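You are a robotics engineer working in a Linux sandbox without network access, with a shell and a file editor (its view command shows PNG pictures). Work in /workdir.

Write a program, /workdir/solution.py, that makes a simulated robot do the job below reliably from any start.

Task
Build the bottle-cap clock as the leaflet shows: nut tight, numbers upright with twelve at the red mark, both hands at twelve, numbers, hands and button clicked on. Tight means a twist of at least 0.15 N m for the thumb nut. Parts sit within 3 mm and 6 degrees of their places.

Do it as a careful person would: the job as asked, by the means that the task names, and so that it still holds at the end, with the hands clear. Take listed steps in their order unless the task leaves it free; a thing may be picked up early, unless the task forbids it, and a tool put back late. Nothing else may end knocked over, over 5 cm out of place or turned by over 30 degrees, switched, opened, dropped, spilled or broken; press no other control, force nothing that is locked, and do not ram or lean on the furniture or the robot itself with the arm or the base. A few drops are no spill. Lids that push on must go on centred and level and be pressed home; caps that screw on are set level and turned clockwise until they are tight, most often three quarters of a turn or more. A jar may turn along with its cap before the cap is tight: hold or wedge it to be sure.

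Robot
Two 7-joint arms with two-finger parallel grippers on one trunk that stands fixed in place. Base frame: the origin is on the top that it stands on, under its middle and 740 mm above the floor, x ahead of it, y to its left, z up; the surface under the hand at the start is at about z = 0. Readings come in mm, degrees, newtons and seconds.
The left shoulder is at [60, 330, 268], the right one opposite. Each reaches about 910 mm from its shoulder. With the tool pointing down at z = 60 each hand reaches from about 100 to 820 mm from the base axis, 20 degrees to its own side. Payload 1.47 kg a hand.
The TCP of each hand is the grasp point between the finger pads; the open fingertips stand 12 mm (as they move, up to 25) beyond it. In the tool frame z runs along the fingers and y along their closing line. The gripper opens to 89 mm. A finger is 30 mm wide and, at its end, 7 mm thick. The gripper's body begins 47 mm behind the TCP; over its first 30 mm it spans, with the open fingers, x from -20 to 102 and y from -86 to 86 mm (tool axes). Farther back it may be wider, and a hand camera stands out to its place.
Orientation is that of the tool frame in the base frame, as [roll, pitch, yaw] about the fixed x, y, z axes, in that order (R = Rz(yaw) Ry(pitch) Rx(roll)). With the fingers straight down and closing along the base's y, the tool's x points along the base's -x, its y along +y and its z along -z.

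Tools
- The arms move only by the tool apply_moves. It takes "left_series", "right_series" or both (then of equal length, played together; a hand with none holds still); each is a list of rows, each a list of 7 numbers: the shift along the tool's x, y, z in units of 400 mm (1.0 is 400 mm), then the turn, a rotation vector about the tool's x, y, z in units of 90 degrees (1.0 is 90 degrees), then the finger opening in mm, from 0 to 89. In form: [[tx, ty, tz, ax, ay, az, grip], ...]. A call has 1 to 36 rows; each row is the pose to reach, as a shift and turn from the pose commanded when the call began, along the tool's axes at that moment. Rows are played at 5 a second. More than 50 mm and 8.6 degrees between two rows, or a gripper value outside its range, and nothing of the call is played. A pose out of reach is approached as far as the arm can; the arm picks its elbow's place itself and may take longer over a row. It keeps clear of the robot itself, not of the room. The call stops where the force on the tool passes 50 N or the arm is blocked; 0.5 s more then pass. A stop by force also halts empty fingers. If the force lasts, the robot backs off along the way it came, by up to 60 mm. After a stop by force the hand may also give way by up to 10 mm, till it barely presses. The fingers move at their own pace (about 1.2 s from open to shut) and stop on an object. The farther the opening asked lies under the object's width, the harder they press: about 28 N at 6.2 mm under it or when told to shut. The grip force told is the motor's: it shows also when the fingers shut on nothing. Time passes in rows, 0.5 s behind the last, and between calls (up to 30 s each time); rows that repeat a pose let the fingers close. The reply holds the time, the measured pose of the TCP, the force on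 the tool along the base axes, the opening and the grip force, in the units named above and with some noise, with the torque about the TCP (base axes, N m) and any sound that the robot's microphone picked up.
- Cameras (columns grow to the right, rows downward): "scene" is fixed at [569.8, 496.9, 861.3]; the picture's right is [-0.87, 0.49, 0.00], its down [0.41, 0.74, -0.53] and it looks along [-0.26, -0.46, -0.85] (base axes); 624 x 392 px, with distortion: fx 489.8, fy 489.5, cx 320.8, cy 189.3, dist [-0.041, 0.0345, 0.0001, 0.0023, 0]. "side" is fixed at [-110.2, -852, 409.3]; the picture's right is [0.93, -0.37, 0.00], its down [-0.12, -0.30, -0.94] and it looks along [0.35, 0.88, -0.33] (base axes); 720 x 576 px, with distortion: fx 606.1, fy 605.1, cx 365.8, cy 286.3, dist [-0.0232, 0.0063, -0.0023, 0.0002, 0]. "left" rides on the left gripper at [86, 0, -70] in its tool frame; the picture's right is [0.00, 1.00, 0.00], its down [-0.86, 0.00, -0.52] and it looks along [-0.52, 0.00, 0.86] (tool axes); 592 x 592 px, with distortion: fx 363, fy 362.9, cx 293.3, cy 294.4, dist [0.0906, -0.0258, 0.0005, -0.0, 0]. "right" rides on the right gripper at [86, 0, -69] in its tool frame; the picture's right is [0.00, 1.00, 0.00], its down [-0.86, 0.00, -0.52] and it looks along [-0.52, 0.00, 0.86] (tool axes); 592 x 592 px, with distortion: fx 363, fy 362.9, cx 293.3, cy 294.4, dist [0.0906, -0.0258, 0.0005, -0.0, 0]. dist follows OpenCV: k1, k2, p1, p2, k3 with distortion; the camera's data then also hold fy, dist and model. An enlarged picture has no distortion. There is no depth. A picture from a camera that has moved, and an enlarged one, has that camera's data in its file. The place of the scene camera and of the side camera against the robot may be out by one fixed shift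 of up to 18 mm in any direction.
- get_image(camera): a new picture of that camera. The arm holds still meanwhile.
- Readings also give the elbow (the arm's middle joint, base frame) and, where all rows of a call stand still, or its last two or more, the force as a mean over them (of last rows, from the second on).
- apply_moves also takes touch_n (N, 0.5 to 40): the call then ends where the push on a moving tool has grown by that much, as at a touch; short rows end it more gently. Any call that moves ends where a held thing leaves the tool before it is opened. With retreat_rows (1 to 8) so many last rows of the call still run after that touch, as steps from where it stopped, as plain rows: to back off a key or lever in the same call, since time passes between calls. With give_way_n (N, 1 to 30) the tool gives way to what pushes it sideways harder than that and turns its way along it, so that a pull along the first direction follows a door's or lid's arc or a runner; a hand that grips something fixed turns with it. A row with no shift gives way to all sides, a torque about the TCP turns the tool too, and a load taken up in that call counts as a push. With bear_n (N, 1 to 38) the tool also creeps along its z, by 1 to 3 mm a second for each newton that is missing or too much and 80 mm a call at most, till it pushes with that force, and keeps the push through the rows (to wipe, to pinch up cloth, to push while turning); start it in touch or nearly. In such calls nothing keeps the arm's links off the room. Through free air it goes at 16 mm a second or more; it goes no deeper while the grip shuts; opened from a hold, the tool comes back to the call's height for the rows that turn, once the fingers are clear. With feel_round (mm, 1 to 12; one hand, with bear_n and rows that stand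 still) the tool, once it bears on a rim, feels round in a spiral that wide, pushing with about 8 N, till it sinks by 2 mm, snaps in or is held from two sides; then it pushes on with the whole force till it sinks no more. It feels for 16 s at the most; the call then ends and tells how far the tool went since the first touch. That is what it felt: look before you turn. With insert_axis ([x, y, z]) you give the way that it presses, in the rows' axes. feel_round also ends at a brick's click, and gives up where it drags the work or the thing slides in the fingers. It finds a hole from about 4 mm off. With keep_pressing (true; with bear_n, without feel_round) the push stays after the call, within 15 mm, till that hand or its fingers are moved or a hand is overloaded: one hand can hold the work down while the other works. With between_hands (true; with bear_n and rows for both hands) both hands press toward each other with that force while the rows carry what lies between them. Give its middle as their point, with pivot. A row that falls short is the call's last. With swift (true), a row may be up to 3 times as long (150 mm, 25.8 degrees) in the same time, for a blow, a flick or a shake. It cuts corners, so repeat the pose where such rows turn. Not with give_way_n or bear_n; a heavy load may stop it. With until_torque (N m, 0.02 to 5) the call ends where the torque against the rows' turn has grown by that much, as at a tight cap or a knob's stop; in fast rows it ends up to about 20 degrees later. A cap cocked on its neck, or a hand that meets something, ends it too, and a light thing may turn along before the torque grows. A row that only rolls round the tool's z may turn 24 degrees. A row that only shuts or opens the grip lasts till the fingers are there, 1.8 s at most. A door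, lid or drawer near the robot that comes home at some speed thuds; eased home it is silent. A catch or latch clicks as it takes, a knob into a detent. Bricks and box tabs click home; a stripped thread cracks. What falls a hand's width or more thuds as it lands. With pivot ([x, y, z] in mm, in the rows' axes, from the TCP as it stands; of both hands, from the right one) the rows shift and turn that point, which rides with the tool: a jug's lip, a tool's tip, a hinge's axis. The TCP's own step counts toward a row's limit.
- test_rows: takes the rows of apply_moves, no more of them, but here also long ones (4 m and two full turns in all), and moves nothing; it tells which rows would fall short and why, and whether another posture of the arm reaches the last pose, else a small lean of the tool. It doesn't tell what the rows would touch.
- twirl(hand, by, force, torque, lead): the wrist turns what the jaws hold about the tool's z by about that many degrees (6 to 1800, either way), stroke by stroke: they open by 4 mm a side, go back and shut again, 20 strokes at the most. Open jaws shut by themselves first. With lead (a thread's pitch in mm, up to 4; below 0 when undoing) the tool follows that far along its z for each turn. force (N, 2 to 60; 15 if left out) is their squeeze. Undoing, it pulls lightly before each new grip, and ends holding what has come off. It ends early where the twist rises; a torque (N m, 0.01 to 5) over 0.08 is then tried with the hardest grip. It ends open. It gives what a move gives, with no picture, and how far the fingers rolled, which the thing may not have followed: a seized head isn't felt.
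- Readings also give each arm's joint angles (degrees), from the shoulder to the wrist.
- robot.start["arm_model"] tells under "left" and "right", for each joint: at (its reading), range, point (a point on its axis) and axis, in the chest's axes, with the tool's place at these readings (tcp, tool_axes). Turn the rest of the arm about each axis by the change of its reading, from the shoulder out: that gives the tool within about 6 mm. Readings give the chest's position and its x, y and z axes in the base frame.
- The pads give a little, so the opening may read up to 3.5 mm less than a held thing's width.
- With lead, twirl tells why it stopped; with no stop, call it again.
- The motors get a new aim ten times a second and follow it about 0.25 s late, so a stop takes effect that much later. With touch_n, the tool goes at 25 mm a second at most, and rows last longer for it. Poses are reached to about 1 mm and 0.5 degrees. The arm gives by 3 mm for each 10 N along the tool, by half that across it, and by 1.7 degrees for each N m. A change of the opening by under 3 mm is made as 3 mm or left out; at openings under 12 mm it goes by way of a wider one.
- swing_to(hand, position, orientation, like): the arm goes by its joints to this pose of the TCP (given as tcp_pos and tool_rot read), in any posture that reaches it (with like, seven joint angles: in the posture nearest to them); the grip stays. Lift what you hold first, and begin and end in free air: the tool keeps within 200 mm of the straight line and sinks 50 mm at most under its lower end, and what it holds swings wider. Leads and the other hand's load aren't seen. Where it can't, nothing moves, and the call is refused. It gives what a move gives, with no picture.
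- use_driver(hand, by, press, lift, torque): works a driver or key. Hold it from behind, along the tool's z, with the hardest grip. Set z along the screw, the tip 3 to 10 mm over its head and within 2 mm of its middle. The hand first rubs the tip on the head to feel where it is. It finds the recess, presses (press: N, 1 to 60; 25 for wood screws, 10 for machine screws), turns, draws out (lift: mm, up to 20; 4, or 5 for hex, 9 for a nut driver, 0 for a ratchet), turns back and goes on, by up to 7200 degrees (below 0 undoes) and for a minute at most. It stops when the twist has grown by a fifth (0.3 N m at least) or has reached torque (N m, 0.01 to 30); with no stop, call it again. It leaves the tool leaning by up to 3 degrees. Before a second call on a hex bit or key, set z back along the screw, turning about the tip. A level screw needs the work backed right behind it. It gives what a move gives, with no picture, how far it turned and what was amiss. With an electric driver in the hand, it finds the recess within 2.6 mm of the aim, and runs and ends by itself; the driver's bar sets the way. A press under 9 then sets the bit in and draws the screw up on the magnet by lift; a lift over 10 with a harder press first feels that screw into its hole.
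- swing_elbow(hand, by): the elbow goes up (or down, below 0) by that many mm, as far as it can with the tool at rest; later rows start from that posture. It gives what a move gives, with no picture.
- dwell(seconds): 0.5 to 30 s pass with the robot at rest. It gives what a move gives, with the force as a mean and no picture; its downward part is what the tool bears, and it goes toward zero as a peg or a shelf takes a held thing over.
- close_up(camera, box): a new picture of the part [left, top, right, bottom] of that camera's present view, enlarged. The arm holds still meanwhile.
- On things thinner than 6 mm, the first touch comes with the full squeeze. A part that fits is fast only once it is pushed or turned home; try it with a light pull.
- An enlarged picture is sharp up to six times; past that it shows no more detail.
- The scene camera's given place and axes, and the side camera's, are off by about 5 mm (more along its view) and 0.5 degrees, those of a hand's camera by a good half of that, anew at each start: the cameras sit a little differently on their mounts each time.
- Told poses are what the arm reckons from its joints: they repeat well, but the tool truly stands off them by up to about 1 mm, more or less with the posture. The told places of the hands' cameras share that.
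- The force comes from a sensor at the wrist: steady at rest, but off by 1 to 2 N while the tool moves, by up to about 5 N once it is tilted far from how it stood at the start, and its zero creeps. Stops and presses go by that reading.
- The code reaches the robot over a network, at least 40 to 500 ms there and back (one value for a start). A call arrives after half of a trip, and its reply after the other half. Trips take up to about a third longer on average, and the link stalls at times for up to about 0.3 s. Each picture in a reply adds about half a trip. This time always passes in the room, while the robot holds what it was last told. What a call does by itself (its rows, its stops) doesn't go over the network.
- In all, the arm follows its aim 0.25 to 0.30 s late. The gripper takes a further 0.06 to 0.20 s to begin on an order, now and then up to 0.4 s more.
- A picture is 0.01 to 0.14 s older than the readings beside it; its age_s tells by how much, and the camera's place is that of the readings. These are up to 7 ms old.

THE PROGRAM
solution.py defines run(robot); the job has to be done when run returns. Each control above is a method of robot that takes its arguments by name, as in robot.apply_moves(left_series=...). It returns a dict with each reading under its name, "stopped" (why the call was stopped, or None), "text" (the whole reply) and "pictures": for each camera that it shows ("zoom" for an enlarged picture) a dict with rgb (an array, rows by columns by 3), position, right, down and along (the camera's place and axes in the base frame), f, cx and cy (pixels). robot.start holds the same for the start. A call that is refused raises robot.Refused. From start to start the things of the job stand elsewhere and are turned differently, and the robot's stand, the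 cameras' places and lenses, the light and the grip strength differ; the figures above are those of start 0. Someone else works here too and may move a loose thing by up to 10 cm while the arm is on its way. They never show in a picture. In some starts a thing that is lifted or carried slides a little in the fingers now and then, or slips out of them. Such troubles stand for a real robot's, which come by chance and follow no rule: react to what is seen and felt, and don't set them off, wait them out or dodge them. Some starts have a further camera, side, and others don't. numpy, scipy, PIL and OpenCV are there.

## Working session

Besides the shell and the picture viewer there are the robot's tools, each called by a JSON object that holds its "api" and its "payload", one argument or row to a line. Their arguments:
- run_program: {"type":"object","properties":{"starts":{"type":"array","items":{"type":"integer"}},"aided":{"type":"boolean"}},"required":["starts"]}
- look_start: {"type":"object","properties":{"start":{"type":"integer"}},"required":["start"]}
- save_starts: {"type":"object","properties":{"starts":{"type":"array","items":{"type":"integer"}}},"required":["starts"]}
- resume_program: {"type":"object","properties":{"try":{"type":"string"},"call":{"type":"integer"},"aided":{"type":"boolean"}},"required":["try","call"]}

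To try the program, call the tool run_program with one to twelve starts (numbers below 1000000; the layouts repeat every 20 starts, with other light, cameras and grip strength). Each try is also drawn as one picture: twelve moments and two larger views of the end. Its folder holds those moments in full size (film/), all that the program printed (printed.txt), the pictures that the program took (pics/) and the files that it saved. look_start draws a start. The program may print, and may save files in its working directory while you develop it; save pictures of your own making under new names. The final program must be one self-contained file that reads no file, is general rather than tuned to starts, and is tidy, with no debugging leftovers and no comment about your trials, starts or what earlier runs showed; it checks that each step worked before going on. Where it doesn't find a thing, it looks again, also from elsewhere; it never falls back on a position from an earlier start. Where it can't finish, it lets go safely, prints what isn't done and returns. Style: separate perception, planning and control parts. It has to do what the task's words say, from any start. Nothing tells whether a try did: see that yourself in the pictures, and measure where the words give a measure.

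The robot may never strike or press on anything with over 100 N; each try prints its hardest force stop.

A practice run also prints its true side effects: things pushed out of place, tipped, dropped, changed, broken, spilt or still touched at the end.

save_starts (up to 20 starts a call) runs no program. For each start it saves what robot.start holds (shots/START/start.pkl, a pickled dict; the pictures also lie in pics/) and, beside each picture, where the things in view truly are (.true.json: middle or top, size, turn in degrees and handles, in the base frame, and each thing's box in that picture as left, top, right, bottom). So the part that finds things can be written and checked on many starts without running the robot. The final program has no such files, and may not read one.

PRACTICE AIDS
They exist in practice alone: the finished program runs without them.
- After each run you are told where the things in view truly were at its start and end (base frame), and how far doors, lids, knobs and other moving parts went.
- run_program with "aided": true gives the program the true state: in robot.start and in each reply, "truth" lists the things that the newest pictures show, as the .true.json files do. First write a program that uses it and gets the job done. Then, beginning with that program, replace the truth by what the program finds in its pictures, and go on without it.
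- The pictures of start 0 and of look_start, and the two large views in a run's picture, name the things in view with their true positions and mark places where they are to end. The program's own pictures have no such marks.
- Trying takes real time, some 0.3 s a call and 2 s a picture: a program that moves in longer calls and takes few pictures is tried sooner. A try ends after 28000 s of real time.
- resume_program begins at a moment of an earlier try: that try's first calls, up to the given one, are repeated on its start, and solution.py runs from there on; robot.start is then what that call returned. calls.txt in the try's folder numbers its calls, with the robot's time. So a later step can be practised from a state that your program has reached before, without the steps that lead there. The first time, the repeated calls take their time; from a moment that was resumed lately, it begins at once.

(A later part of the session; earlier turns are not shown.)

```bash
cd /workdir && cat dev/show.sh; for s in 20 23; do echo "=== $s"; grep -v "^    [lr] #\|    view" runs/023_start$s/log.txt | cut -c1-330 | head -40; done
```

```text
#!/bin/bash
# show.sh run [from-step [to-step]] : log without motion lines (unless they have extras)
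f=$(ls -d /workdir/runs/$1*)/log.txt
awk -v a=${2:-0} -v b=${3:-99} '/^STEP/{s=$2} s>=a&&s<=b' $f | grep -v '^    view' | grep -vP '^    [lr] #.*\]$' | cut -c1-${W:-230}
=== 20
STEP 0 get_bearings after call 0 real 0
  large cradle [343.13, 50.06, 0.0, 0.24, 0.0]
  large board [391.82, 293.97, 35.0, -8.18, 0.0]
  large tray [260.12, -242.75, 0.0, 20.41, 0.0]
  large strip [465.25, -229.82, 0.0, -90.02, 0.0]
STEP 1 movement after call 18 real 18
 > search movement
 > locate movement [83.9, 154.46, 4.0]
  lens [-1.13, 0.14, -0.26, 0.01, 0.13, -0.02] [-0.03, 0.02]
  agree cradle [6, 7, 8, 9, 10] [345.37, 49.49, 0.0, -0.11, 0.07] 0.87
    cannot play [82.81, 132.51, 128.74, 87.14, 165.0] right hand would fall short: row 11, 12, 13, 14 (row 11: the arm would meet the other arm; short by 16.0 mm and 10.0 degrees; no clear posture reaches the last pose from here; it does with the tool turned by [11.0, 10.0, -3.0] degrees about the base axes)
    cannot play [82.81, 132.51, 128.74, 87.14, 165.0] right hand would fall short: row 11, 12, 13, 14 (row 11: the arm would meet the other arm; short by 14.0 mm and 9.0 degrees; no clear posture reaches the last pose from here; it does with the tool turned by [11.0, 10.0, -3.0] degrees about the base axes)
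    cannot play [82.81, 132.51, 128.74, 87.14, 165.0] right hand would fall short: row 1, 2, 3, 11, 12, 13, 14 (row 1: the arm would meet the other arm; short by 22.0 mm and 0.0 degrees; no clear posture reaches the last pose from here; it does with the tool turned by [11.0, 10.0, -3.0] degrees about the base axes)
    cannot play [82.81, 132.51, 128.74, 87.14, 165.0] right hand would fall short: row 1, 2, 3, 4, 5, 6, 7, 8, 9, 10, 11, 12, 13, 14 (row 1: the arm would meet the other arm; short by 57.0 mm and 0.0 degrees; no clear posture reaches the last pose from here; it does with the tool turned by [11.0, 10.0, -3.0] degrees about the ba
    cannot play [82.81, 132.51, 128.74, 87.14, 165.0] right hand would fall short: row 1, 2, 3, 4, 5, 6, 7, 8, 9, 10, 11, 12, 13, 14 (row 1: the arm would meet the other arm; short by 108.0 mm and 0.0 degrees; no clear posture reaches the last pose from here; it does with the tool turned by [11.0, 10.0, -3.0] degrees about the b
    cannot play [100.06, 179.48, 114.87, 57.14, 165.0] right hand would fall short: row 3, 4, 5, 6, 7, 8, 9, 10, 11 (row 3: the arm would meet the other arm; short by 3.0 mm and 6.0 degrees; no clear posture reaches the last pose from here; it does with the tool turned by [16.0, 24.0, -8.0] degrees about the base axes)
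    cannot play [100.06, 179.48, 114.87, 57.14, 165.0] right hand would fall short: row 8, 9, 10, 11 (row 8: the arm would meet the other arm; short by 24.0 mm and 8.0 degrees; no clear posture reaches the last pose from here; it does with the tool turned by [16.0, 24.0, -8.0] degrees about the base axes)
    cannot play [100.06, 179.48, 114.87, 57.14, 165.0] right hand would fall short: row 3, 4, 5, 6, 7, 8, 9, 10, 11 (row 3: the arm would meet the other arm; short by 4.0 mm and 7.0 degrees; no clear posture reaches the last pose from here; it does with the tool turned by [16.0, 24.0, -8.0] degrees about the base axes)
    cannot play [100.06, 179.48, 114.87, 57.14, 165.0] right hand would fall short: row 7, 8, 9, 10, 11 (row 7: the arm would meet the other arm; short by 8.0 mm and 4.0 degrees; no clear posture reaches the last pose from here; it does with the tool turned by [16.0, 24.0, -8.0] degrees about the base axes)
    cannot play [100.06, 179.48, 114.87, 57.14, 165.0] right hand would fall short: row 1, 2, 3, 4, 5, 6, 7, 8, 9, 10, 11 (row 1: the arm would meet the other arm; short by 8.0 mm and 0.0 degrees; no clear posture reaches the last pose from here; it does with the tool turned by [16.0, 24.0, -8.0] degrees about the base axes)
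  blobs movement [11, 12, 13] [87.38, 155.26, 0.9, -10.33, 0.21] cpu 2.01
  refine movement v [11, 12, 13] [87.46, 155.27, 0.87, -10.34, 0.0] d [0.08, 0.03, -0.04, 0.0, 0.0, -0.0] shown 0.73
    cannot play [70.88, 99.94, 260.0, 176.9, 180.0] right hand would fall short: row 1, 2, 3, 4, 5, 6 (row 1: the arm would meet the other arm; short by 120.0 mm and 0.0 degrees; no clear posture reaches the last pose from here; it does with the tool turned by [1.0, 15.0, 0.0] degrees about the base axes)
    cannot play [70.88, 99.94, 260.0, 176.9, 180.0] right hand would fall short: row 1, 2, 3, 4, 5, 6 (row 1: the arm would meet the other arm; short by 120.0 mm and 0.0 degrees; no clear posture reaches the last pose from here; it does with the tool turned by [1.0, 15.0, 0.0] degrees about the base axes)
    cannot play [70.88, 99.94, 260.0, 176.9, 180.0] right hand would fall short: row 1, 2, 3, 4, 5, 6 (row 1: the arm would meet the other arm; short by 140.0 mm and 0.0 degrees; no clear posture reaches the last pose from here; it does with the tool turned by [1.0, 15.0, 0.0] degrees about the base axes)
    cannot play [70.88, 99.94, 260.0, 176.9, 180.0] right hand would fall short: row 1, 2, 3, 4, 5, 6 (row 1: the arm would meet the other arm; short by 140.0 mm and 0.0 degrees; no clear posture reaches the last pose from here; it does with the tool turned by [1.0, 15.0, 0.0] degrees about the base axes)
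    cannot play [70.88, 99.94, 260.0, 176.9, 180.0] right hand would fall short: row 1, 2, 4, 5, 6 (row 1: the arm would meet the other arm; short by 140.0 mm and 0.0 degrees; no clear posture reaches the last pose from here; it does with the tool turned by [1.0, 15.0, 0.0] degrees about the base axes)
PRINT Setback: the right arm found no clear way.
 > let_go
    cannot play [70.88, 99.94, 260.0, 176.9, 180.0] right hand would fall short: row 1, 2, 3, 4, 5, 6 (row 1: the arm would meet the other arm; short by 120.0 mm and 0.0 degrees; no clear posture reaches the last pose from here; it does with the tool turned by [1.0, 15.0, 0.0] degrees about the base axes)
    cannot play [70.88, 99.94, 260.0, 176.9, 180.0] right hand would fall short: row 1, 2, 3, 4, 5, 6 (row 1: the arm would meet the other arm; short by 120.0 mm and 0.0 degrees; no clear posture reaches the last pose from here; it does with the tool turned by [1.0, 15.0, 0.0] degrees about the base axes)
    cannot play [70.88, 99.94, 260.0, 176.9, 180.0] right hand would fall short: row 1, 2, 3, 4, 5, 6 (row 1: the arm would meet the other arm; short by 140.0 mm and 0.0 degrees; no clear posture reaches the last pose from here; it does with the tool turned by [1.0, 15.0, 0.0] degrees about the base axes)
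    cannot play [70.88, 99.94, 260.0, 176.9, 180.0] right hand would fall short: row 1, 2, 3, 4, 5, 6 (row 1: the arm would meet the other arm; short by 140.0 mm and 0.0 degrees; no clear posture reaches the last pose from here; it does with the tool turned by [1.0, 15.0, 0.0] degrees about the base axes)
    cannot play [70.88, 99.94, 260.0, 176.9, 180.0] right hand would fall short: row 1, 2, 4, 5, 6 (row 1: the arm would meet the other arm; short by 140.0 mm and 0.0 degrees; no clear posture reaches the last pose from here; it does with the tool turned by [1.0, 15.0, 0.0] degrees about the base axes)
PRINT Setback: the right arm found no clear way.
 > let_go
    cannot play [70.88, 99.94, 260.0, 176.9, 180.0] right hand would fall short: row 1, 2, 3, 4, 5, 6 (row 1: the arm would meet the other arm; short by 120.0 mm and 0.0 degrees; no clear posture reaches the last pose from here; it does with the tool turned by [1.0, 15.0, 0.0] degrees about the base axes)
    cannot play [70.88, 99.94, 260.0, 176.9, 180.0] right hand would fall short: row 1, 2, 3, 4, 5, 6 (row 1: the arm would meet the other arm; short by 120.0 mm and 0.0 degrees; no clear posture reaches the last pose from here; it does with the tool turned by [1.0, 15.0, 0.0] degrees about the base axes)
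    cannot play [70.88, 99.94, 260.0, 176.9, 180.0] right hand would fall short: row 1, 2, 3, 4, 5, 6 (row 1: the arm would meet the other arm; short by 140.0 mm and 0.0 degrees; no clear posture reaches the last pose from here; it does with the tool turned by [1.0, 15.0, 0.0] degrees about the base axes)
    cannot play [70.88, 99.94, 260.0, 176.9, 180.0] right hand would fall short: row 1, 2, 3, 4, 5, 6 (row 1: the arm would meet the other arm; short by 140.0 mm and 0.0 degrees; no clear posture reaches the last pose from here; it does with the tool turned by [1.0, 15.0, 0.0] degrees about the base axes)
=== 23
STEP 0 get_bearings after call 0 real 0
  large cradle [343.49, 148.51, 0.0, 0.36, 0.0]
  large board [389.84, 457.56, 35.0, 31.7, 0.0]
  large tray [186.03, -99.63, 0.0, 25.76, 0.0]
  large strip [403.89, -110.97, 0.0, -90.26, 0.0]
STEP 1 movement after call 18 real 19
 > search movement
 > locate movement [122.3, 167.73, 4.0]
    cannot play [367.46, 188.92, 230.6, 59.33, 180.0] right hand would fall short: row 17 (row 17: the arm is stretched; short by 51.0 mm and 15.0 degrees; another posture of the arm reaches the last pose)
    cannot play [367.46, 188.92, 230.6, 59.33, 180.0] right hand would fall short: row 12, 13, 14, 15, 16, 17 (row 12: the arm is stretched; short by 35.0 mm and 11.0 degrees; another posture of the arm reaches the last pose)
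    cannot play [367.46, 188.92, 230.6, 59.33, 180.0] right hand would fall short: row 17 (row 17: the arm is stretched; short by 26.0 mm and 7.0 degrees; another posture of the arm reaches the last pose)
    cannot play [367.46, 188.92, 230.6, 59.33, 180.0] right hand would fall short: row 15, 16, 17 (row 15: the arm is stretched; short by 25.0 mm and 7.0 degrees; another posture of the arm reaches the last pose)
    cannot play [367.46, 188.92, 230.6, 59.33, 180.0] right hand would fall short: row 10, 11, 12, 13, 14, 15, 16, 17 (row 10: the arm is stretched; short by 34.0 mm and 11.0 degrees; another posture of the arm reaches the last pose)
  lens [0.6, 1.64, 2.0, -0.23, -0.3, 1.49] [-0.09, 0.1]
  agree cradle [6, 7, 8, 9, 10] [344.47, 149.7, 0.0, -1.21, 0.18] 0.85
    cannot play [138.72, 208.05, 118.8, 67.83, 180.0] right hand would fall short: row 13, 14, 15, 16, 17 (row 13: the arm would meet the other arm; short by 15.0 mm and 8.0 degrees; no clear posture reaches the last pose from here; it does with the tool turned by [11.0, 28.0, 0.0] degrees about the base axes)
    cannot play [138.72, 208.05, 118.8, 67.83, 180.0] right hand would fall short: row 11, 12, 13, 14, 15, 16, 17 (row 11: the arm would meet the other arm; short by 8.0 mm and 6.0 degrees; no clear posture reaches the last pose from here; it does with the tool turned by [11.0, 28.0, 0.0] degrees about the base axes)
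    cannot play [138.72, 208.05, 118.8, 67.83, 180.0] right hand would fall short: row 10, 11, 12, 13, 14, 15, 16, 17 (row 10: the arm would meet the other arm; short by 8.0 mm and 8.0 degrees; no clear posture reaches the last pose from here; it does with the tool turned by [11.0, 28.0, 0.0] degrees about the base axes)
    cannot play [138.72, 208.05, 118.8, 67.83, 180.0] right hand would fall short: row 6, 7, 8, 9, 10, 11, 12, 13, 14, 15, 16, 17 (row 6: the arm would meet the other arm; short by 2.0 mm and 3.0 degrees; no clear posture reaches the last pose from here; it does with the tool turned by [11.0, 28.0, 0.0] degrees about the base ax
    cannot play [138.72, 208.05, 118.8, 67.83, 180.0] right hand would fall short: row 1, 2, 3, 4, 5, 6, 7, 8, 9, 10, 11, 12, 13, 14, 15, 16, 17 (row 1: the arm would meet the other arm; short by 41.0 mm and 0.0 degrees; no clear posture reaches the last pose from here; it does with the tool turned by [11.0, 28.0, 0.0] degrees a
    cannot play [165.43, 173.67, 118.8, 7.83, 180.0] right hand would fall short: row 18, 19, 20, 21, 22, 23, 24 (row 18: the arm would meet the other arm; short by 1.0 mm and 8.0 degrees; no clear posture reaches the last pose from here; it does with the tool turned by [15.0, 2.0, 0.0] degrees about the base axes)
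    cannot play [165.43, 173.67, 118.8, 7.83, 180.0] right hand would fall short: row 22, 23, 24 (row 22: the arm would meet the other arm; short by 8.0 mm and 6.0 degrees; no clear posture reaches the last pose from here; it does with the tool turned by [15.0, 2.0, 0.0] degrees about the base axes)
    cannot play [165.43, 173.67, 118.8, 7.83, 180.0] right hand would fall short: row 7, 8, 9, 10, 11, 12, 13, 14, 15, 16, 17, 18, 19, 20, 21, 22, 23, 24 (row 7: the arm would meet the other arm; short by 0.0 mm and 5.0 degrees; no clear posture reaches the last pose from here; it does with the tool turned by [15.0, 2.0, 0.0] de
    cannot play [165.43, 173.67, 118.8, 7.83, 180.0] right hand would fall short: row 22, 23, 24 (row 22: the arm would meet the other arm; short by 12.0 mm and 10.0 degrees; no clear posture reaches the last pose from here; it does with the tool turned by [15.0, 2.0, 0.0] degrees about the base axes)
    cannot play [165.43, 173.67, 118.8, 7.83, 180.0] right hand would fall short: row 6, 7, 8, 9, 10, 11, 12, 13, 14, 15, 16, 17, 18, 19, 20, 21, 22, 23, 24 (row 6: the arm would meet the other arm; short by 1.0 mm and 9.0 degrees; no clear posture reaches the last pose from here; it does with the tool turned by [15.0, 2.0, 0.0]
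    cannot play [145.97, 186.12, 114.82, 37.83, 165.0] right hand would fall short: row 12, 13, 14, 15, 16, 17, 18, 19, 20, 21 (row 12: the arm would meet the other arm; short by 2.0 mm and 6.0 degrees; no clear posture reaches the last pose from here; it does with the tool turned by [11.0, 9.0, -4.0] degrees about the base axes
    cannot play [145.97, 186.12, 114.82, 37.83, 165.0] right hand would fall short: row 17, 18, 19, 20, 21 (row 17: the arm would meet the other arm; short by 7.0 mm and 5.0 degrees; no clear posture reaches the last pose from here; it does with the tool turned by [11.0, 9.0, -4.0] degrees about the base axes)
    cannot play [145.97, 186.12, 114.82, 37.83, 165.0] right hand would fall short: row 7, 8, 9, 10, 11, 12, 13, 14, 15, 16, 17, 18, 19, 20, 21 (row 7: the arm would meet the other arm; short by 2.0 mm and 8.0 degrees; no clear posture reaches the last pose from here; it does with the tool turned by [11.0, 9.0, -4.0] degrees abo
    cannot play [145.97, 186.12, 114.82, 37.83, 165.0] right hand would fall short: row 17, 18, 19, 20, 21 (row 17: the arm would meet the other arm; short by 11.0 mm and 8.0 degrees; no clear posture reaches the last pose from here; it does with the tool turned by [11.0, 9.0, -4.0] degrees about the base axes)
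    cannot play [145.97, 186.12, 114.82, 37.83, 165.0] right hand would fall short: row 5, 6, 7, 8, 9, 10, 11, 12, 13, 14, 15, 16, 17, 18, 19, 20, 21 (row 5: the arm would meet the other arm; short by 1.0 mm and 4.0 degrees; no clear posture reaches the last pose from here; it does with the tool turned by [11.0, 9.0, -4.0] degre
    cannot play [178.98, 211.75, 103.62, 37.83, 165.0] right hand would fall short: row 9, 10, 11, 12, 13, 14, 15, 16, 17, 18, 19, 20 (row 9: the arm would meet the other arm; short by 3.0 mm and 8.0 degrees; no clear posture reaches the last pose from here; it does with the tool turned by [11.0, 9.0, -4.0] degrees about the bas
    cannot play [178.98, 211.75, 103.62, 37.83, 165.0] right hand would fall short: row 16, 17, 18, 19, 20 (row 16: the arm would meet the other arm; short by 12.0 mm and 7.0 degrees; no clear posture reaches the last pose from here; it does with the tool turned by [11.0, 9.0, -4.0] degrees about the base axes)
    cannot play [178.98, 211.75, 103.62, 37.83, 165.0] right hand would fall short: row 6, 7, 8, 9, 10, 11, 12, 13, 14, 15, 16, 17, 18, 19, 20 (row 6: the arm would meet the other arm; short by 3.0 mm and 8.0 degrees; no clear posture reaches the last pose from here; it does with the tool turned by [11.0, 9.0, -4.0] degrees abou
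    cannot play [178.98, 211.75, 103.62, 37.83, 165.0] right hand would fall short: row 15, 16, 17, 18, 19, 20 (row 15: the arm would meet the other arm; short by 6.0 mm and 4.0 degrees; no clear posture reaches the last pose from here; it does with the tool turned by [11.0, 9.0, -4.0] degrees about the base axes)
    cannot play [178.98, 211.75, 103.62, 37.83, 165.0] right hand would fall short: row 5, 6, 7, 8, 9, 10, 11, 12, 13, 14, 15, 16, 17, 18, 19, 20 (row 5: the arm would meet the other arm; short by 3.0 mm and 9.0 degrees; no clear posture reaches the last pose from here; it does with the tool turned by [11.0, 9.0, -4.0] degrees a
  blobs movement [11, 12, 13] [121.85, 174.73, 21.81, -130.87, 160.86] cpu 2.4
  plan movement NONE cpu 6.83
PRINT Setback: no grasp of the movement is clear.
 > let_go
  plan movement NONE cpu 7.59
```

```bash
cd /workdir && for s in 26 27; do echo "=== $s"; grep -v "^    [lr] #\|    view" runs/023_start$s/log.txt | cut -c1-330 | head -30; done
```

```text
=== 26
STEP 0 get_bearings after call 0 real 0
  large cradle [342.92, 203.16, 0.0, -0.25, 0.0]
  large board [436.29, 471.79, 35.0, -10.3, 0.0]
  large tray [228.89, -84.16, 0.0, -36.61, 0.0]
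  large strip [452.92, -57.42, 0.0, -90.84, 0.0]
STEP 1 movement after call 18 real 19
 > search movement
 > locate movement [196.11, 379.73, 4.0]
  lens [-2.37, 0.5, 4.62, -0.27, 0.06, -0.1] [-0.11, 0.03]
  agree cradle [6, 7, 8, 9, 10] [345.39, 199.72, 0.0, 0.12, 0.14] 0.84
  blobs movement [11, 12, 13] [196.62, 373.74, 15.83, -63.72, 179.52] cpu 2.33
    cannot play [196.03, 374.9, 61.01, -63.72, 169.53] right hand would fall short: row 21, 22, 23 (row 21: the arm is stretched; short by 47.0 mm and 3.0 degrees; no clear posture reaches the last pose from here; it does with the tool turned by [27.0, 13.0, 0.0] degrees about the base axes)
    cannot play [196.03, 374.9, 61.01, -63.72, 169.53] right hand would fall short: row 20, 21, 22, 23 (row 20: the arm is stretched; short by 48.0 mm and 3.0 degrees; no clear posture reaches the last pose from here; it does with the tool turned by [27.0, 13.0, 0.0] degrees about the base axes)
    cannot play [196.03, 374.9, 61.01, -63.72, 169.53] right hand would fall short: row 21, 22, 23 (row 21: the arm is stretched; short by 26.0 mm and 1.0 degrees; no clear posture reaches the last pose from here; it does with the tool turned by [27.0, 13.0, 0.0] degrees about the base axes)
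    cannot play [196.03, 374.9, 61.01, -63.72, 169.53] right hand would fall short: row 20, 21, 22, 23 (row 20: the arm is stretched; short by 25.0 mm and 2.0 degrees; no clear posture reaches the last pose from here; it does with the tool turned by [27.0, 13.0, 0.0] degrees about the base axes)
    cannot play [196.03, 374.9, 61.01, -63.72, 169.53] right hand would fall short: row 18, 19, 20, 21, 22, 23 (row 18: the arm is stretched; short by 8.0 mm and 1.0 degrees; no clear posture reaches the last pose from here; it does with the tool turned by [27.0, 13.0, 0.0] degrees about the base axes)
    cannot play [260.25, 480.57, 70.86, 76.12, 130.0] right hand would fall short: row 25 (row 25: the arm would meet the other arm; short by 76.0 mm and 0.0 degrees; no clear posture reaches the last pose from here; it does with the tool turned by [12.0, 4.0, 8.0] degrees about the base axes)
    cannot play [260.25, 480.57, 70.86, 76.12, 130.0] right hand would fall short: row 25 (row 25: the arm would meet the other arm; short by 86.0 mm and 0.0 degrees; no clear posture reaches the last pose from here; it does with the tool turned by [12.0, 4.0, 8.0] degrees about the base axes)
    cannot play [260.25, 480.57, 70.86, 76.12, 130.0] right hand would fall short: row 25 (row 25: the arm would meet the other arm; short by 86.0 mm and 0.0 degrees; no clear posture reaches the last pose from here; it does with the tool turned by [12.0, 4.0, 8.0] degrees about the base axes)
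    cannot play [260.25, 480.57, 70.86, 76.12, 130.0] right hand would fall short: row 25 (row 25: the arm would meet the other arm; short by 93.0 mm and 0.0 degrees; no clear posture reaches the last pose from here; it does with the tool turned by [12.0, 4.0, 8.0] degrees about the base axes)
    cannot play [260.25, 480.57, 70.86, 76.12, 130.0] right hand would fall short: row 25 (row 25: the arm would meet the other arm; short by 90.0 mm and 0.0 degrees; no clear posture reaches the last pose from here; it does with the tool turned by [12.0, 4.0, 8.0] degrees about the base axes)
  plan movement NONE cpu 3.88
PRINT Setback: no grasp of the movement is clear.
 > let_go
    cannot play [196.03, 374.9, 61.01, -63.72, 169.53] right hand would fall short: row 21, 22, 23 (row 21: the arm is stretched; short by 47.0 mm and 3.0 degrees; no clear posture reaches the last pose from here)
    cannot play [196.03, 374.9, 61.01, -63.72, 169.53] right hand would fall short: row 20, 21, 22, 23 (row 20: the arm is stretched; short by 48.0 mm and 3.0 degrees; no clear posture reaches the last pose from here)
    cannot play [196.03, 374.9, 61.01, -63.72, 169.53] right hand would fall short: row 21, 22, 23 (row 21: the arm is stretched; short by 26.0 mm and 1.0 degrees; no clear posture reaches the last pose from here)
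    cannot play [196.03, 374.9, 61.01, -63.72, 169.53] right hand would fall short: row 20, 21, 22, 23 (row 20: the arm is stretched; short by 25.0 mm and 2.0 degrees; no clear posture reaches the last pose from here)
    cannot play [196.03, 374.9, 61.01, -63.72, 169.53] right hand would fall short: row 19, 20, 21, 22, 23 (row 19: the arm is stretched; short by 48.0 mm and 3.0 degrees; no clear posture reaches the last pose from here)
    cannot play [260.25, 480.57, 70.86, 76.12, 130.0] right hand would fall short: row 25 (row 25: the arm would meet the other arm; short by 76.0 mm and 0.0 degrees; no clear posture reaches the last pose from here; it does with the tool turned by [12.0, 4.0, 8.0] degrees about the base axes)
=== 27
STEP 0 get_bearings after call 0 real 0
  large cradle [342.79, -307.15, 0.0, -0.14, 0.0]
  large board [378.18, -59.99, 35.0, -4.47, 0.0]
  large tray [189.4, -583.83, 0.0, -38.49, 0.0]
  large strip [429.66, -612.03, 0.0, -90.98, 0.0]
STEP 1 movement after call 18 real 20
 > search movement
 > locate movement [431.68, 110.29, 4.0]
  lens [3.16, 0.77, -1.62, -0.17, 0.12, 0.42] [-0.06, 0.05]
  agree cradle [6, 7, 8, 9, 10] [344.15, -300.09, 0.0, -0.4, 0.13] 0.84
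 > locate movement [489.4, 432.5, 4.0]
PRINT Setback: the left arm did not get to its goal: it fell short.
 > let_go
 > search movement
 > locate movement [431.68, 110.29, 4.0]
 > locate movement [489.4, 432.5, 4.0]
PRINT Setback: the left arm did not get to its goal: it fell short.
 > let_go
 > search movement
 > locate movement [431.68, 110.29, 4.0]
 > locate movement [489.4, 432.5, 4.0]
PRINT Setback: the left arm did not get to its goal: it fell short.
 > let_go
 > search movement
 > locate movement [431.68, 110.29, 4.0]
 > locate movement [489.4, 432.5, 4.0]
PRINT Setback: the left arm did not get to its goal: it fell short.
 > let_go
 > search movement
 > locate movement [431.68, 110.29, 4.0]
```

```bash
cd /workdir && cat src/p2_vision.py src/p3_finding.py
```

```text
# ---------------------------------------------------------------------------
# Perception: pictures, colours and the fitting of shapes to edges
# ---------------------------------------------------------------------------

TABLE_TINT = np.array([-0.23, -0.19])
HOUSING_SLOPE = 0.72  # Below this slope of its rays a camera may see its own gripper.

# For each paint: log(red / green), log(blue / green) and brightness, each as
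# the four corners of a trapezoid of membership.
ANY = (-1e4, -1e3, 1e3, 1e4)
PAINTS = {
    "table": ((-0.6, -0.45, -0.16, -0.08), (-0.7, -0.5, -0.05, 0.05), ANY),
    "wood": ((0.04, 0.10, 0.45, 0.6), (-0.85, -0.7, -0.18, -0.1), ANY),
    "orange": ((0.19, 0.27, 0.5, 0.65), (-0.85, -0.7, -0.3, -0.2), ANY),
    "pale": ((-0.14, -0.08, 0.06, 0.12), (-0.3, -0.22, 0.15, 0.25), (70, 100, 300, 301)),
    "black": ((-0.19, -0.12, 0.14, 0.24), (-0.3, -0.14, 0.2, 0.3), (-2, -1, 80, 110)),
    "steel": ((-0.16, -0.1, 0.05, 0.1), (-0.16, -0.08, 0.3, 0.4), (35, 55, 300, 301)),
    "red": ((0.45, 0.7, 9, 10), (-0.6, -0.4, 0.3, 0.4), ANY),
    "blue": ((-10, -9, -0.15, -0.02), (0.1, 0.3, 9, 10), ANY),
    "yellow": ((-0.35, -0.2, 0.5, 0.7), (-10, -9, -0.8, -0.6), ANY),
    "teal": ((-10, -9, -0.6, -0.42), (-0.5, -0.4, 0.05, 0.15), ANY),
}


def log_tint(rgb):
    logs = np.log(rgb + 4)
    return logs[..., [0, 2]] - logs[..., 1:2]


@dataclass
class Lens:
    """What has been learnt about one hand's camera."""
    offset: np.ndarray = field(default_factory=lambda: np.eye(4))
    cast: np.ndarray = field(default_factory=lambda: np.zeros(2))

    def learn_cast(self, view):
        tint = log_tint(view.smooth)[(view.paint("table") > 0.5) & view.clear]
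        if len(tint) > 5000:
            self.cast = np.median(tint, axis=0) - TABLE_TINT


class View:
    """An undistorted picture of a hand's camera, and the fingers that stand in it."""

    def __init__(self, picture, lens, tool, fingers):
        self.rgb = picture["rgb"].astype(np.float32)
        self.smooth = cv2.GaussianBlur(self.rgb, (0, 0), 1.0)
        self.focal, self.centre = picture["f"], np.array([picture["cx"], picture["cy"]])
        self.told = told_pose(picture)
        self.lens, self.tool, self.fingers = lens, tool, fingers
        self.size = np.array(self.rgb.shape[1::-1])
        self.clear = ~self.cover(fingers, tool, grow=6)
        self.clear[max(0, round(self.centre[1] + HOUSING_SLOPE * self.focal)):] = False
        self._paints = {}

    @property
    def pose(self):
        return self.told @ self.lens.offset

    def pixels_of(self, in_camera):
        return in_camera[..., :2] / np.maximum(in_camera[..., 2:], 1.0) * self.focal + self.centre

    def project(self, points):
        return self.pixels_of(carry(inverse(self.pose), points))

    def rays(self, pixels):
        flat = (np.asarray(pixels, float) - self.centre) / self.focal
        return unit(np.concatenate([flat, np.ones_like(flat[..., :1])], axis=-1)) @ self.pose[:3, :3].T

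    def at_height(self, pixels, z):
        eye, rays = place_of(self.pose), self.rays(pixels)
        return eye + rays * (z - eye[2]) / rays[..., 2:]

    def scale(self, point):
        """Pixels for each mm at this point."""
        return self.focal / max(carry(inverse(self.pose), point)[2], 1.0)

    def contains(self, pixels, border=0):
        return np.all((pixels >= border) & (pixels <= self.size - 1 - border), axis=-1)

    def cover(self, solids, pose=np.eye(4), grow=0):
        """The pixels that these solids take up."""
        mask = np.zeros(self.size[::-1], np.uint8)
        for solid in solids:
            pixels = np.clip(self.project(carry(pose, solid.corners)), -3e4, 3e4)
            outline = cv2.convexHull(np.round(pixels).astype(np.int32))
            cv2.fillConvexPoly(mask, outline, 1)
            if grow:
                cv2.polylines(mask, [outline], True, 1, 2 * int(grow))
        return mask > 0

    def paint(self, name):
        """How well each pixel matches a paint, from 0 to 1."""
        if name not in self._paints:
            tint = log_tint(self.smooth) - self.lens.cast
            channels = tint[..., 0], tint[..., 1], self.smooth[..., 1]
            fits = [np.interp(channel, corners, (0, 1, 1, 0))
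                    for channel, corners in zip(channels, PAINTS[name])]
            self._paints[name] = np.prod(fits, axis=0).astype(np.float32)
        return self._paints[name]


def told_pose(picture):
    axes = np.c_[picture["right"], picture["down"], picture["along"]]
    return frame(picture["position"], Rotation.from_matrix(axes).as_matrix())


def sample(image, pixels, outside=0.0):
    """Bilinear values of an image at a two-dimensional array of pixels."""
    pixels = np.clip(pixels, -1e4, 1e4).astype(np.float32)
    return cv2.remap(image, pixels[..., 0], pixels[..., 1], cv2.INTER_LINEAR,
                     borderMode=cv2.BORDER_CONSTANT, borderValue=outside)


@dataclass
class Edges:
    """Edge points of a shape in one view, and where the picture has them."""
    view: View
    points: np.ndarray
    normals: np.ndarray
    targets: np.ndarray
    weights: np.ndarray
    scale: float

    def misses(self, to_camera):
        """How far each point lies off its edge, in mm."""
        pixels = self.view.pixels_of(carry(to_camera, self.points))
        return np.sum((pixels - self.targets) * self.normals, axis=1) / self.scale


def edges_in_sight(view, shape, pose, others, outline_only):
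    """The shape's edge points that the view can show, with their pixels and outward normals."""
    eye = place_of(view.pose)
    index, outline = shape.visible(carry(inverse(pose), eye))
    if outline_only:
        index = index[outline]
    for solids, where in ((view.fingers, view.tool), (others, np.eye(4))):
        for solid in solids:
            points = carry(inverse(where) @ pose, shape.points[index])
            index = index[~solid.hides(points, carry(inverse(where), eye), skin=0.0)]
    index = index[view.contains(view.project(carry(pose, shape.points[index])), border=4)]
    points = shape.points[index]
    pixels = view.project(carry(pose, points))
    along = unit(view.project(carry(pose, points + 0.1 * shape.directions[index])) - pixels)
    normals = along[:, ::-1] * (1, -1)
    outside = points + 0.1 * (shape.normal_a[index] + shape.normal_b[index])
    outward = np.sum((view.project(carry(pose, outside)) - pixels) * normals, axis=1)
    return index, pixels, normals * np.where(outward < 0, -1, 1)[:, None]


def match_edges(view, shape, pose, reach, paint=None, others=()):
    """Looks for each edge point within reach (mm) of where the pose puts it.

    With a paint only the outline counts, and only where that paint ends.
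    """
    index, pixels, normals = edges_in_sight(view, shape, pose, others, paint is not None)
    scale = view.scale(place_of(pose))
    if len(index) == 0:
        return Edges(view, np.zeros((0, 3)), normals, pixels, np.zeros(0), scale)
    span = max(reach * scale, 2.5)
    steps = np.arange(-math.ceil(span) - 3, math.ceil(span) + 4)
    across = pixels[:, None] + steps[None, :, None] * normals[:, None]
    along = (normals[:, ::-1] * (1, -1))[:, None]
    colours = np.mean([sample(view.smooth, across + k * along) for k in (-1.5, 0, 1.5)], axis=0)
    sharpness = np.linalg.norm(np.gradient(colours, axis=1), axis=2)
    if paint is None:
        logs = np.log(colours + 20)
        cues = np.dstack([0.5 * logs[..., 1], logs[..., 0] - logs[..., 1], logs[..., 2] - logs[..., 1]])
        strength = np.linalg.norm(np.gradient(cues, axis=1), axis=2) / 0.03
        dip = np.maximum(np.gradient(np.gradient(colours[..., 1], axis=1), axis=1), 0)
        stroke = shape.stroke[index]
        strength[stroke], sharpness[stroke] = dip[stroke] / 3, dip[stroke]
    else:
        member = np.mean([sample(view.paint(paint), across + k * along) for k in (-1.5, 0, 1.5)], axis=0)
        strength = np.maximum(-ndimage.gaussian_filter1d(member, 1.5, axis=1, order=1), 0) / 0.08
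    strength *= view.contains(across, border=2)
    peaks = (strength >= np.roll(strength, 1, axis=1)) & (strength >= np.roll(strength, -1, axis=1))
    merit = np.sqrt(strength) * peaks * np.exp(-(steps / span) ** 2) * (np.abs(steps) <= span)
    best = np.clip(merit.argmax(axis=1), 3, len(steps) - 4)
    rows = np.arange(len(index))
    weights = np.clip(strength[rows, best] - 0.2, 0, 1) * (merit.max(axis=1) > 0)
    near = best[:, None] + np.arange(-2, 3)
    best = near[rows, sharpness[rows[:, None], near].argmax(axis=1)]
    before, peak, after = (sharpness[rows, best + k] for k in (-1, 0, 1))
    fraction = np.clip(0.5 * (after - before) / np.maximum(2 * peak - before - after, 1e-6), -0.5, 0.5)
    targets = pixels + (steps[best] + fraction)[:, None] * normals
    return Edges(view, shape.points[index], normals, targets, weights, scale)


def adjust(matches, to_camera, values, spread, tolerance):
    """Robust least squares of the edge misses; spread is each value's prior, 0 to hold it."""
    free = np.flatnonzero(spread)
    values = values.copy()
    trust = np.concatenate([m.weights * 25 / max(m.weights.sum(), 25) for m in matches]) / 0.1 ** 2

    def misses(trial):
        return np.concatenate([m.misses(to_camera(trial, m.view)) for m in matches])

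    for _ in range(4):
        now = misses(values)
        slopes = np.array([(misses(values + 1e-3 * np.eye(len(values))[k]) - now) / 1e-3 for k in free])
        weighted = slopes * trust / (1 + (now / tolerance) ** 2) ** 2
        prior = 1 / spread[free] ** 2
        values[free] -= np.linalg.solve(weighted @ slopes.T + np.diag(prior),
                                        weighted @ now + prior * values[free])
    return values


def agreement(views, shape, pose, paint=None, others=()):
    """The share of the shape's edges that the views show in their place."""
    found = total = 0
    for view in views:
        edges = match_edges(view, shape, pose, 0.6, paint, others)
        close = np.abs(edges.misses(inverse(view.pose) @ pose)) < max(0.3, 1.5 / edges.scale)
        found += np.sum(close & (edges.weights > 0.1))
        total += len(close)
    return found / max(total, 12)


def fit(views, shape, guess, spread, reaches, paint=None, others=(), start=None):
    """The pose near the guess at which the shape's edges meet those of the views."""
    spread = np.array(spread, float)
    values = np.zeros(6) if start is None else six_of(inverse(guess) @ start)
    for reach in reaches:
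        matches = [match_edges(view, shape, guess @ motion(values), reach, paint, others) for view in views]
        values = adjust(matches, lambda trial, view: inverse(view.pose) @ guess @ motion(trial),
                        values, spread, max(0.5 * reach, 1.0 / matches[0].scale))
    return guess @ motion(values)


def calibrate(views, shape, guess, own_poses, others):
    """Fits the views' lens and the pose of a shape that each view shows at its own pose; returns the pose."""
    lens = views[0].lens
    spread = np.array([8, 8, 0, 0.2, 0.2, 3, 4, 4, 4, 0.5, 0.5, 0.5])
    values = np.r_[np.zeros(6), six_of(lens.offset)]

    def to_camera(trial, view):
        return inverse(view.told @ motion(trial[6:])) @ guess @ motion(trial[:6])

    matches = [match_edges(view, shape, pose, 0.6, None, others) for view, pose in zip(views, own_poses)]
    for tolerance in (10, 3, 1, 0.5):
        values = adjust(matches, to_camera, values, spread, tolerance)
    lens.offset = motion(values[6:])
    return guess @ motion(values[:6])


# ---------------------------------------------------------------------------
# Perception: finding the things of the kit and reading the caps
# ---------------------------------------------------------------------------

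TABLE_X, TABLE_Y = (-40.0, 740.0), (-880.0, 760.0)
MAP_STEP, LABEL_STEP = 4.0, 0.3


def map_grid(x_range=TABLE_X, y_range=TABLE_Y, step=MAP_STEP):
    """Points on the plane z = 0, as an array of x by y by 3."""
    x, y = np.meshgrid(np.arange(*x_range, step), np.arange(*y_range, step), indexing="ij")
    return np.dstack([x, y, np.zeros_like(x)])


def paint_map(views, paint, grid):
    """For each point of the grid: 1 where the views show the paint, -1 where not, 0 where they show nothing."""
    total = seen = 0
    for view in views:
        pixels = view.project(grid)
        clear = sample(view.clear.astype(np.float32), pixels)
        total, seen = total + clear * (2 * sample(view.paint(paint), pixels) - 1), seen + clear
    return total / np.maximum(seen, 1)


def match_pattern(views, thing, grid, yaws, allowed=True):
    """How well at best the thing's pattern shows on the grid, from -1 to 1, and at which level pose."""
    maps = [paint_map(views, patch.paint, grid + patch.z * UP) for patch in thing.pattern]
    half = math.ceil((0.71 * thing.size + 20) / MAP_STEP)
    best = -1.0, None
    for yaw in yaws:
        score = 0
        for patch, image in zip(thing.pattern, maps):
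            kernel = np.zeros((2 * half + 1, 2 * half + 1), np.float32)
            cells = np.round(patch.points @ turn(z=yaw)[:2, :2].T / MAP_STEP).astype(int) + half
            np.add.at(kernel, tuple(cells.T), patch.weight / len(cells))
            score = score + cv2.filter2D(image, -1, kernel, borderType=cv2.BORDER_CONSTANT)
        score = np.where(allowed, score, -9) / sum(abs(patch.weight) for patch in thing.pattern)
        cell = np.unravel_index(score.argmax(), score.shape)
        if score[cell] > best[0]:
            best = float(score[cell]), frame(grid[cell]) @ turn(z=yaw)
    return best


def find_large(views, thing, height=0.0, taken=()):
    """The level pose of a large thing anywhere on the table, but not on the taken solids; or None."""
    grid = map_grid()
    allowed = np.ones(grid.shape[:2], bool)
    for solid in taken:
        allowed &= solid.distance(grid + solid.corners[:, 2].mean() * UP) > 30
    period = 90 if thing in (CRADLE, DIAL) else 180
    score, pose = match_pattern(views, thing, grid + height * UP, np.arange(-period / 2, period / 2, 5), allowed)
    if score < 0.4:
        return None
    return fit(views, thing.shape, pose, (6, 6, 0, 0, 0, 3), (8, 5, 3, 2))


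def find_near(view, thing, guess, held=False):
    """The pose of a large thing within a few cm and degrees of the guess, as one view has it; held keeps it level."""
    (x, y, z), span = place_of(guess), 0.71 * thing.size + 50
    grid = map_grid((x - span, x + span), (y - span, y + span)) + z * UP
    near = np.linalg.norm(grid - (x, y, z), axis=2) < 35
    pose = match_pattern([view], thing, grid, yaw_of(guess) + np.arange(-6, 7, 3), near)[1]
    spread = (6, 6, 0, 0, 0, 3) if held else (6, 6, 8, 1, 1, 3)
    return fit([view], thing.shape, pose, spread, (7, 5, 3.5, 2.5, 1.5, 1, 0.6))


def facing_right_way(views, thing, pose):
    """Of the four quarter turns of a square thing, the one at which the views show its front."""
    def likeness(turned):
        return sum(patch.weight * paint_map(views, patch.paint, carry(turned, [
            np.c_[patch.points, np.full(len(patch.points), patch.z)]])).mean() for patch in thing.front)

    return max((pose @ spin for spin in turns(90)), key=likeness)


def find_papers(views, taken):
    """Wedges, side by side, that hold the leaflet and the card, which lean back behind the work."""
    grid = map_grid((470, TABLE_X[1]))
    pale = paint_map(views, "pale", grid) > 0.3
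    for view in views:
        pale &= sample(view.cover(taken, grow=12).astype(np.float32), view.project(grid)) == 0
    pale = ndimage.binary_opening(ndimage.binary_closing(pale, iterations=3), np.ones((8, 8)))
    wedges = []
    for first in range(0, grid.shape[1], 10):
        points = grid[:, first:first + 10][pale[:, first:first + 10]]
        if len(points):
            foot = points[:, 0].min() - MAP_STEP
            wedges.append(Solid([(foot + x, y, z) for x, z in ((0, 0), (200, 0), (160, 300))
                                 for y in (points[:, 1].min() - MAP_STEP, points[:, 1].max() + MAP_STEP)]))
    return wedges


@dataclass
class Blob:
    """A patch of a part's paint in one view."""
    view: View
    outline: np.ndarray
    middle: np.ndarray


def blobs_of(view, part, known, height):
    """Patches of about the part's paint and size that none of the known solids accounts for."""
    mask = (view.paint(part.paint) > 0.5) & view.clear & ~view.cover(known, grow=3)
    gap = max(1, round(0.5 * view.scale(view.at_height(view.size / 2, height))))
    mask = cv2.morphologyEx(mask.astype(np.uint8), cv2.MORPH_CLOSE, np.ones((2 * gap + 1, 2 * gap + 1)))
    whole = sum(solid.hull.area for solid in part.shape.solids[:part.painted]) / 4
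    blobs = []
    for outline in cv2.findContours(mask, cv2.RETR_EXTERNAL, cv2.CHAIN_APPROX_NONE)[0]:
        moments = cv2.moments(outline)
        if moments["m00"] > 4:
            middle = np.array([moments["m10"], moments["m01"]]) / moments["m00"]
            point = view.at_height(middle, height)
            share = (moments["m00"] + len(outline) / 2) / view.scale(point) ** 2 / whole
            if 0.25 < share < 2.6 and TABLE_X[0] < point[0] < TABLE_X[1] and view.rays(middle)[2] < -0.4:
                blobs.append((abs(math.log(share / 1.2)), Blob(view, outline[:, 0], middle)))
    return [blob for _, blob in sorted(blobs, key=lambda entry: entry[0])]


def triangulate(views, pixels):
    """The point nearest to the rays through one pixel of each view."""
    across = [np.eye(3) - np.outer(ray, ray) for ray in map(View.rays, views, pixels)]
    return np.linalg.lstsq(sum(across), sum(a @ place_of(view.pose) for a, view in zip(across, views)), rcond=None)[0]


@functools.lru_cache(maxsize=None)
def orientations(spin_step):
    """Rotations about 15 degrees apart in the direction of z, and spin_step apart about it."""
    leans = [turn(z=azimuth) @ turn(y=tilt) for tilt in range(0, 181, 15)
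             for azimuth in np.linspace(0, 360, max(1, round(24 * math.sin(math.radians(tilt)))), endpoint=False)]
    return np.array([lean @ spin for lean in leans for spin in turns(spin_step)])


def silhouette_overlaps(blob, part, poses):
    """How well the part's silhouette at each pose covers the blob once their middles meet, and the shifts for that."""
    side = 64
    zoom = side / (1.7 * part.size * blob.view.scale(poses[0][:3, 3]))

    def drawn(outlines, middle):
        image = np.zeros((side, side), np.uint8)
        for outline in outlines:
            cv2.fillPoly(image, [np.round(((outline - middle) * zoom + side / 2) * 16).astype(np.int32)], 1, shift=4)
        return image

    seen = drawn([blob.outline], blob.middle)
    corners = [blob.view.project(solid.corners @ poses[:, :3, :3].transpose(0, 2, 1) + poses[:, None, :3, 3])
               for solid in part.shape.solids[:part.painted]]
    overlaps, shifts = [], []
    for pixels in zip(*corners):
        hulls = [cv2.convexHull(points.astype(np.float32))[:, 0] for points in pixels]
        moments = np.sum([[cv2.moments(hull)[key] for key in ("m10", "m01", "m00")] for hull in hulls], axis=0)
        middle = moments[:2] / moments[2]
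        model = drawn(hulls, middle)
        overlaps.append(cv2.countNonZero(model & seen) / cv2.countNonZero(model | seen))
        shifts.append(blob.middle - middle)
    return np.array(overlaps), np.array(shifts)


def pose_from_blobs(blobs, part, others):
    """The part's pose, however it lies, from its blobs in two or more views; None if they don't show it."""
    views = [blob.view for blob in blobs]
    centre = triangulate(views, [blob.middle for blob in blobs])
    core = np.mean([solid.corners.mean(axis=0) for solid in part.shape.solids[:part.painted]], axis=0)
    round_part = part.period < 360 or part.number
    poses = frame(centre) @ orientations(360 if round_part else 15) @ frame(-core)
    overlaps, shifts = zip(*(silhouette_overlaps(blob, part, poses) for blob in blobs))
    guesses = []
    for index in np.argsort(-np.mean(overlaps, axis=0))[:60]:
        if len(guesses) < 3 and all(gap_between(poses[index], guess)[1] > 25 for guess in guesses):
            moved = triangulate(views, [view.project(centre) + shifted[index] for view, shifted in zip(views, shifts)])
            guesses.append(frame(moved - centre) @ poses[index])
    flip = frame(part.shape.solids[0].corners.mean(axis=0))
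    spins = turns(90) if part is MOVEMENT else [np.eye(4), turn(z=15)] if part is NUT else [np.eye(4)]
    body = Shape(part.shape.solids[:part.painted])
    best = 1.2, None
    for guess, side in itertools.product(guesses, (np.eye(4), flip @ turn(x=180) @ inverse(flip))):
        rough = fit(views, body, guess @ side, (3, 3, 3, 12, 12, 12), (4, 3, 2, 1.5, 1), part.paint, others)
        for spin in spins:
            pose, shown = refine(views, part, rough @ spin, (1, 1, 1, 4, 4, 6), 1, others)
            merit = shown + np.mean([silhouette_overlaps(blob, part, pose[None])[0] for blob in blobs])
            if merit > best[0]:
                best = merit, pose
    return best[1]


def refine(views, part, guess, spread, reach, others=()):
    """The part's pose within reach of the guess, and the share of its edges that show there."""
    reaches = [step for step in (3, 2, 1.4, 1, 0.7, 0.5, 0.4) if step <= reach]
    facing = [view for view in views if unit(place_of(view.pose) - place_of(guess)) @ guess[:3, 2] > 0.4]
    if part.label and facing:
        score, start = match_label(facing[0], part, guess, reach + 3)
        guess = frame(place_of(guess), start[:3, :3])
        pose = fit(facing, part.label, guess, spread, (0.7, 0.5, 0.4, 0.3), None, others, start)
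        return pose, agreement(facing, part.label, pose, None, others) if score > 0.65 else 0.0
    if part.label:
        pose = fit(views, part.shape, guess, spread, [*reaches[:-2], 1], part.paint, others)
        return pose, 0.5 + 0.3 * agreement(views, part.shape, pose, part.paint, others)
    pose = fit(views, part.shape, guess, spread, reaches, None, others)
    return pose, agreement(views, part.shape, pose, None, others)


@functools.lru_cache(maxsize=None)
def label_kernels(number):
    """The disc of a label, and for each 5 degrees of turn its print with mean 0 and length 1."""
    half = round(10.2 / LABEL_STEP)
    disc = (np.hypot(*np.mgrid[-half:half + 1, -half:half + 1]) <= half).astype(np.float32)
    kernels = []
    for spin in turns(5):
        ink = np.zeros(disc.shape, np.uint8)
        outlines = [np.round((carry(spin, outline)[:, 1::-1] / LABEL_STEP + half) * 16).astype(np.int32)
                    for outline in number_outlines(number)]
        ink = cv2.GaussianBlur(cv2.fillPoly(ink, outlines, 255, shift=4).astype(np.float32), (0, 0), 0.8)
        kernel = (ink[disc > 0].mean() - ink) * disc
        kernels.append((spin, kernel / length(kernel)))
    return disc, kernels


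def match_label(view, cap, guess, reach):
    """How well at best the cap's number shows within reach of the guess, from 0 to 1, and at which pose."""
    disc, kernels = label_kernels(cap.number)
    span = (len(disc) // 2 + round(reach / LABEL_STEP)) * LABEL_STEP
    grid = map_grid(*[(-span, span + LABEL_STEP / 2)] * 2, LABEL_STEP)
    image = sample(view.smooth.max(axis=2), view.project(carry(guess, grid + CAP_TOP * UP))) - 128
    sums, squares = (cv2.matchTemplate(values, disc, cv2.TM_CCORR) for values in (image, image * image))
    contrast = np.sqrt(np.maximum(squares - sums ** 2 / disc.sum(), 25 * disc.sum()))
    best = 0.0, guess
    for spin, kernel in kernels:
        score = cv2.matchTemplate(image, kernel, cv2.TM_CCORR) / contrast
        row, column = np.unravel_index(score.argmax(), score.shape)
        if score[row, column] > best[0]:
            best = float(score[row, column]), guess @ frame(grid[row + len(disc) // 2, column + len(disc) // 2]) @ spin
    return best


def read_tray(view, tray, caps):
    """The poses of those of the caps that the view shows on the tray's posts."""
    matches = [[match_label(view, cap, tray @ frame(place), 5) for place in TRAY_PLACES] for cap in caps]
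    pairs = zip(*linear_sum_assignment([[score for score, _ in row] for row in matches], maximize=True))
    return {caps[row]: matches[row][column][1] for row, column in pairs if matches[row][column][0] > 0.75}


def bare_table(views, grid):
    """For each point of the grid, how far the nearest spot is that the views don't show as bare table."""
    bare = ndimage.binary_closing(paint_map(views, "table", grid) > 0)
    return ndimage.distance_transform_edt(bare) * MAP_STEP
```

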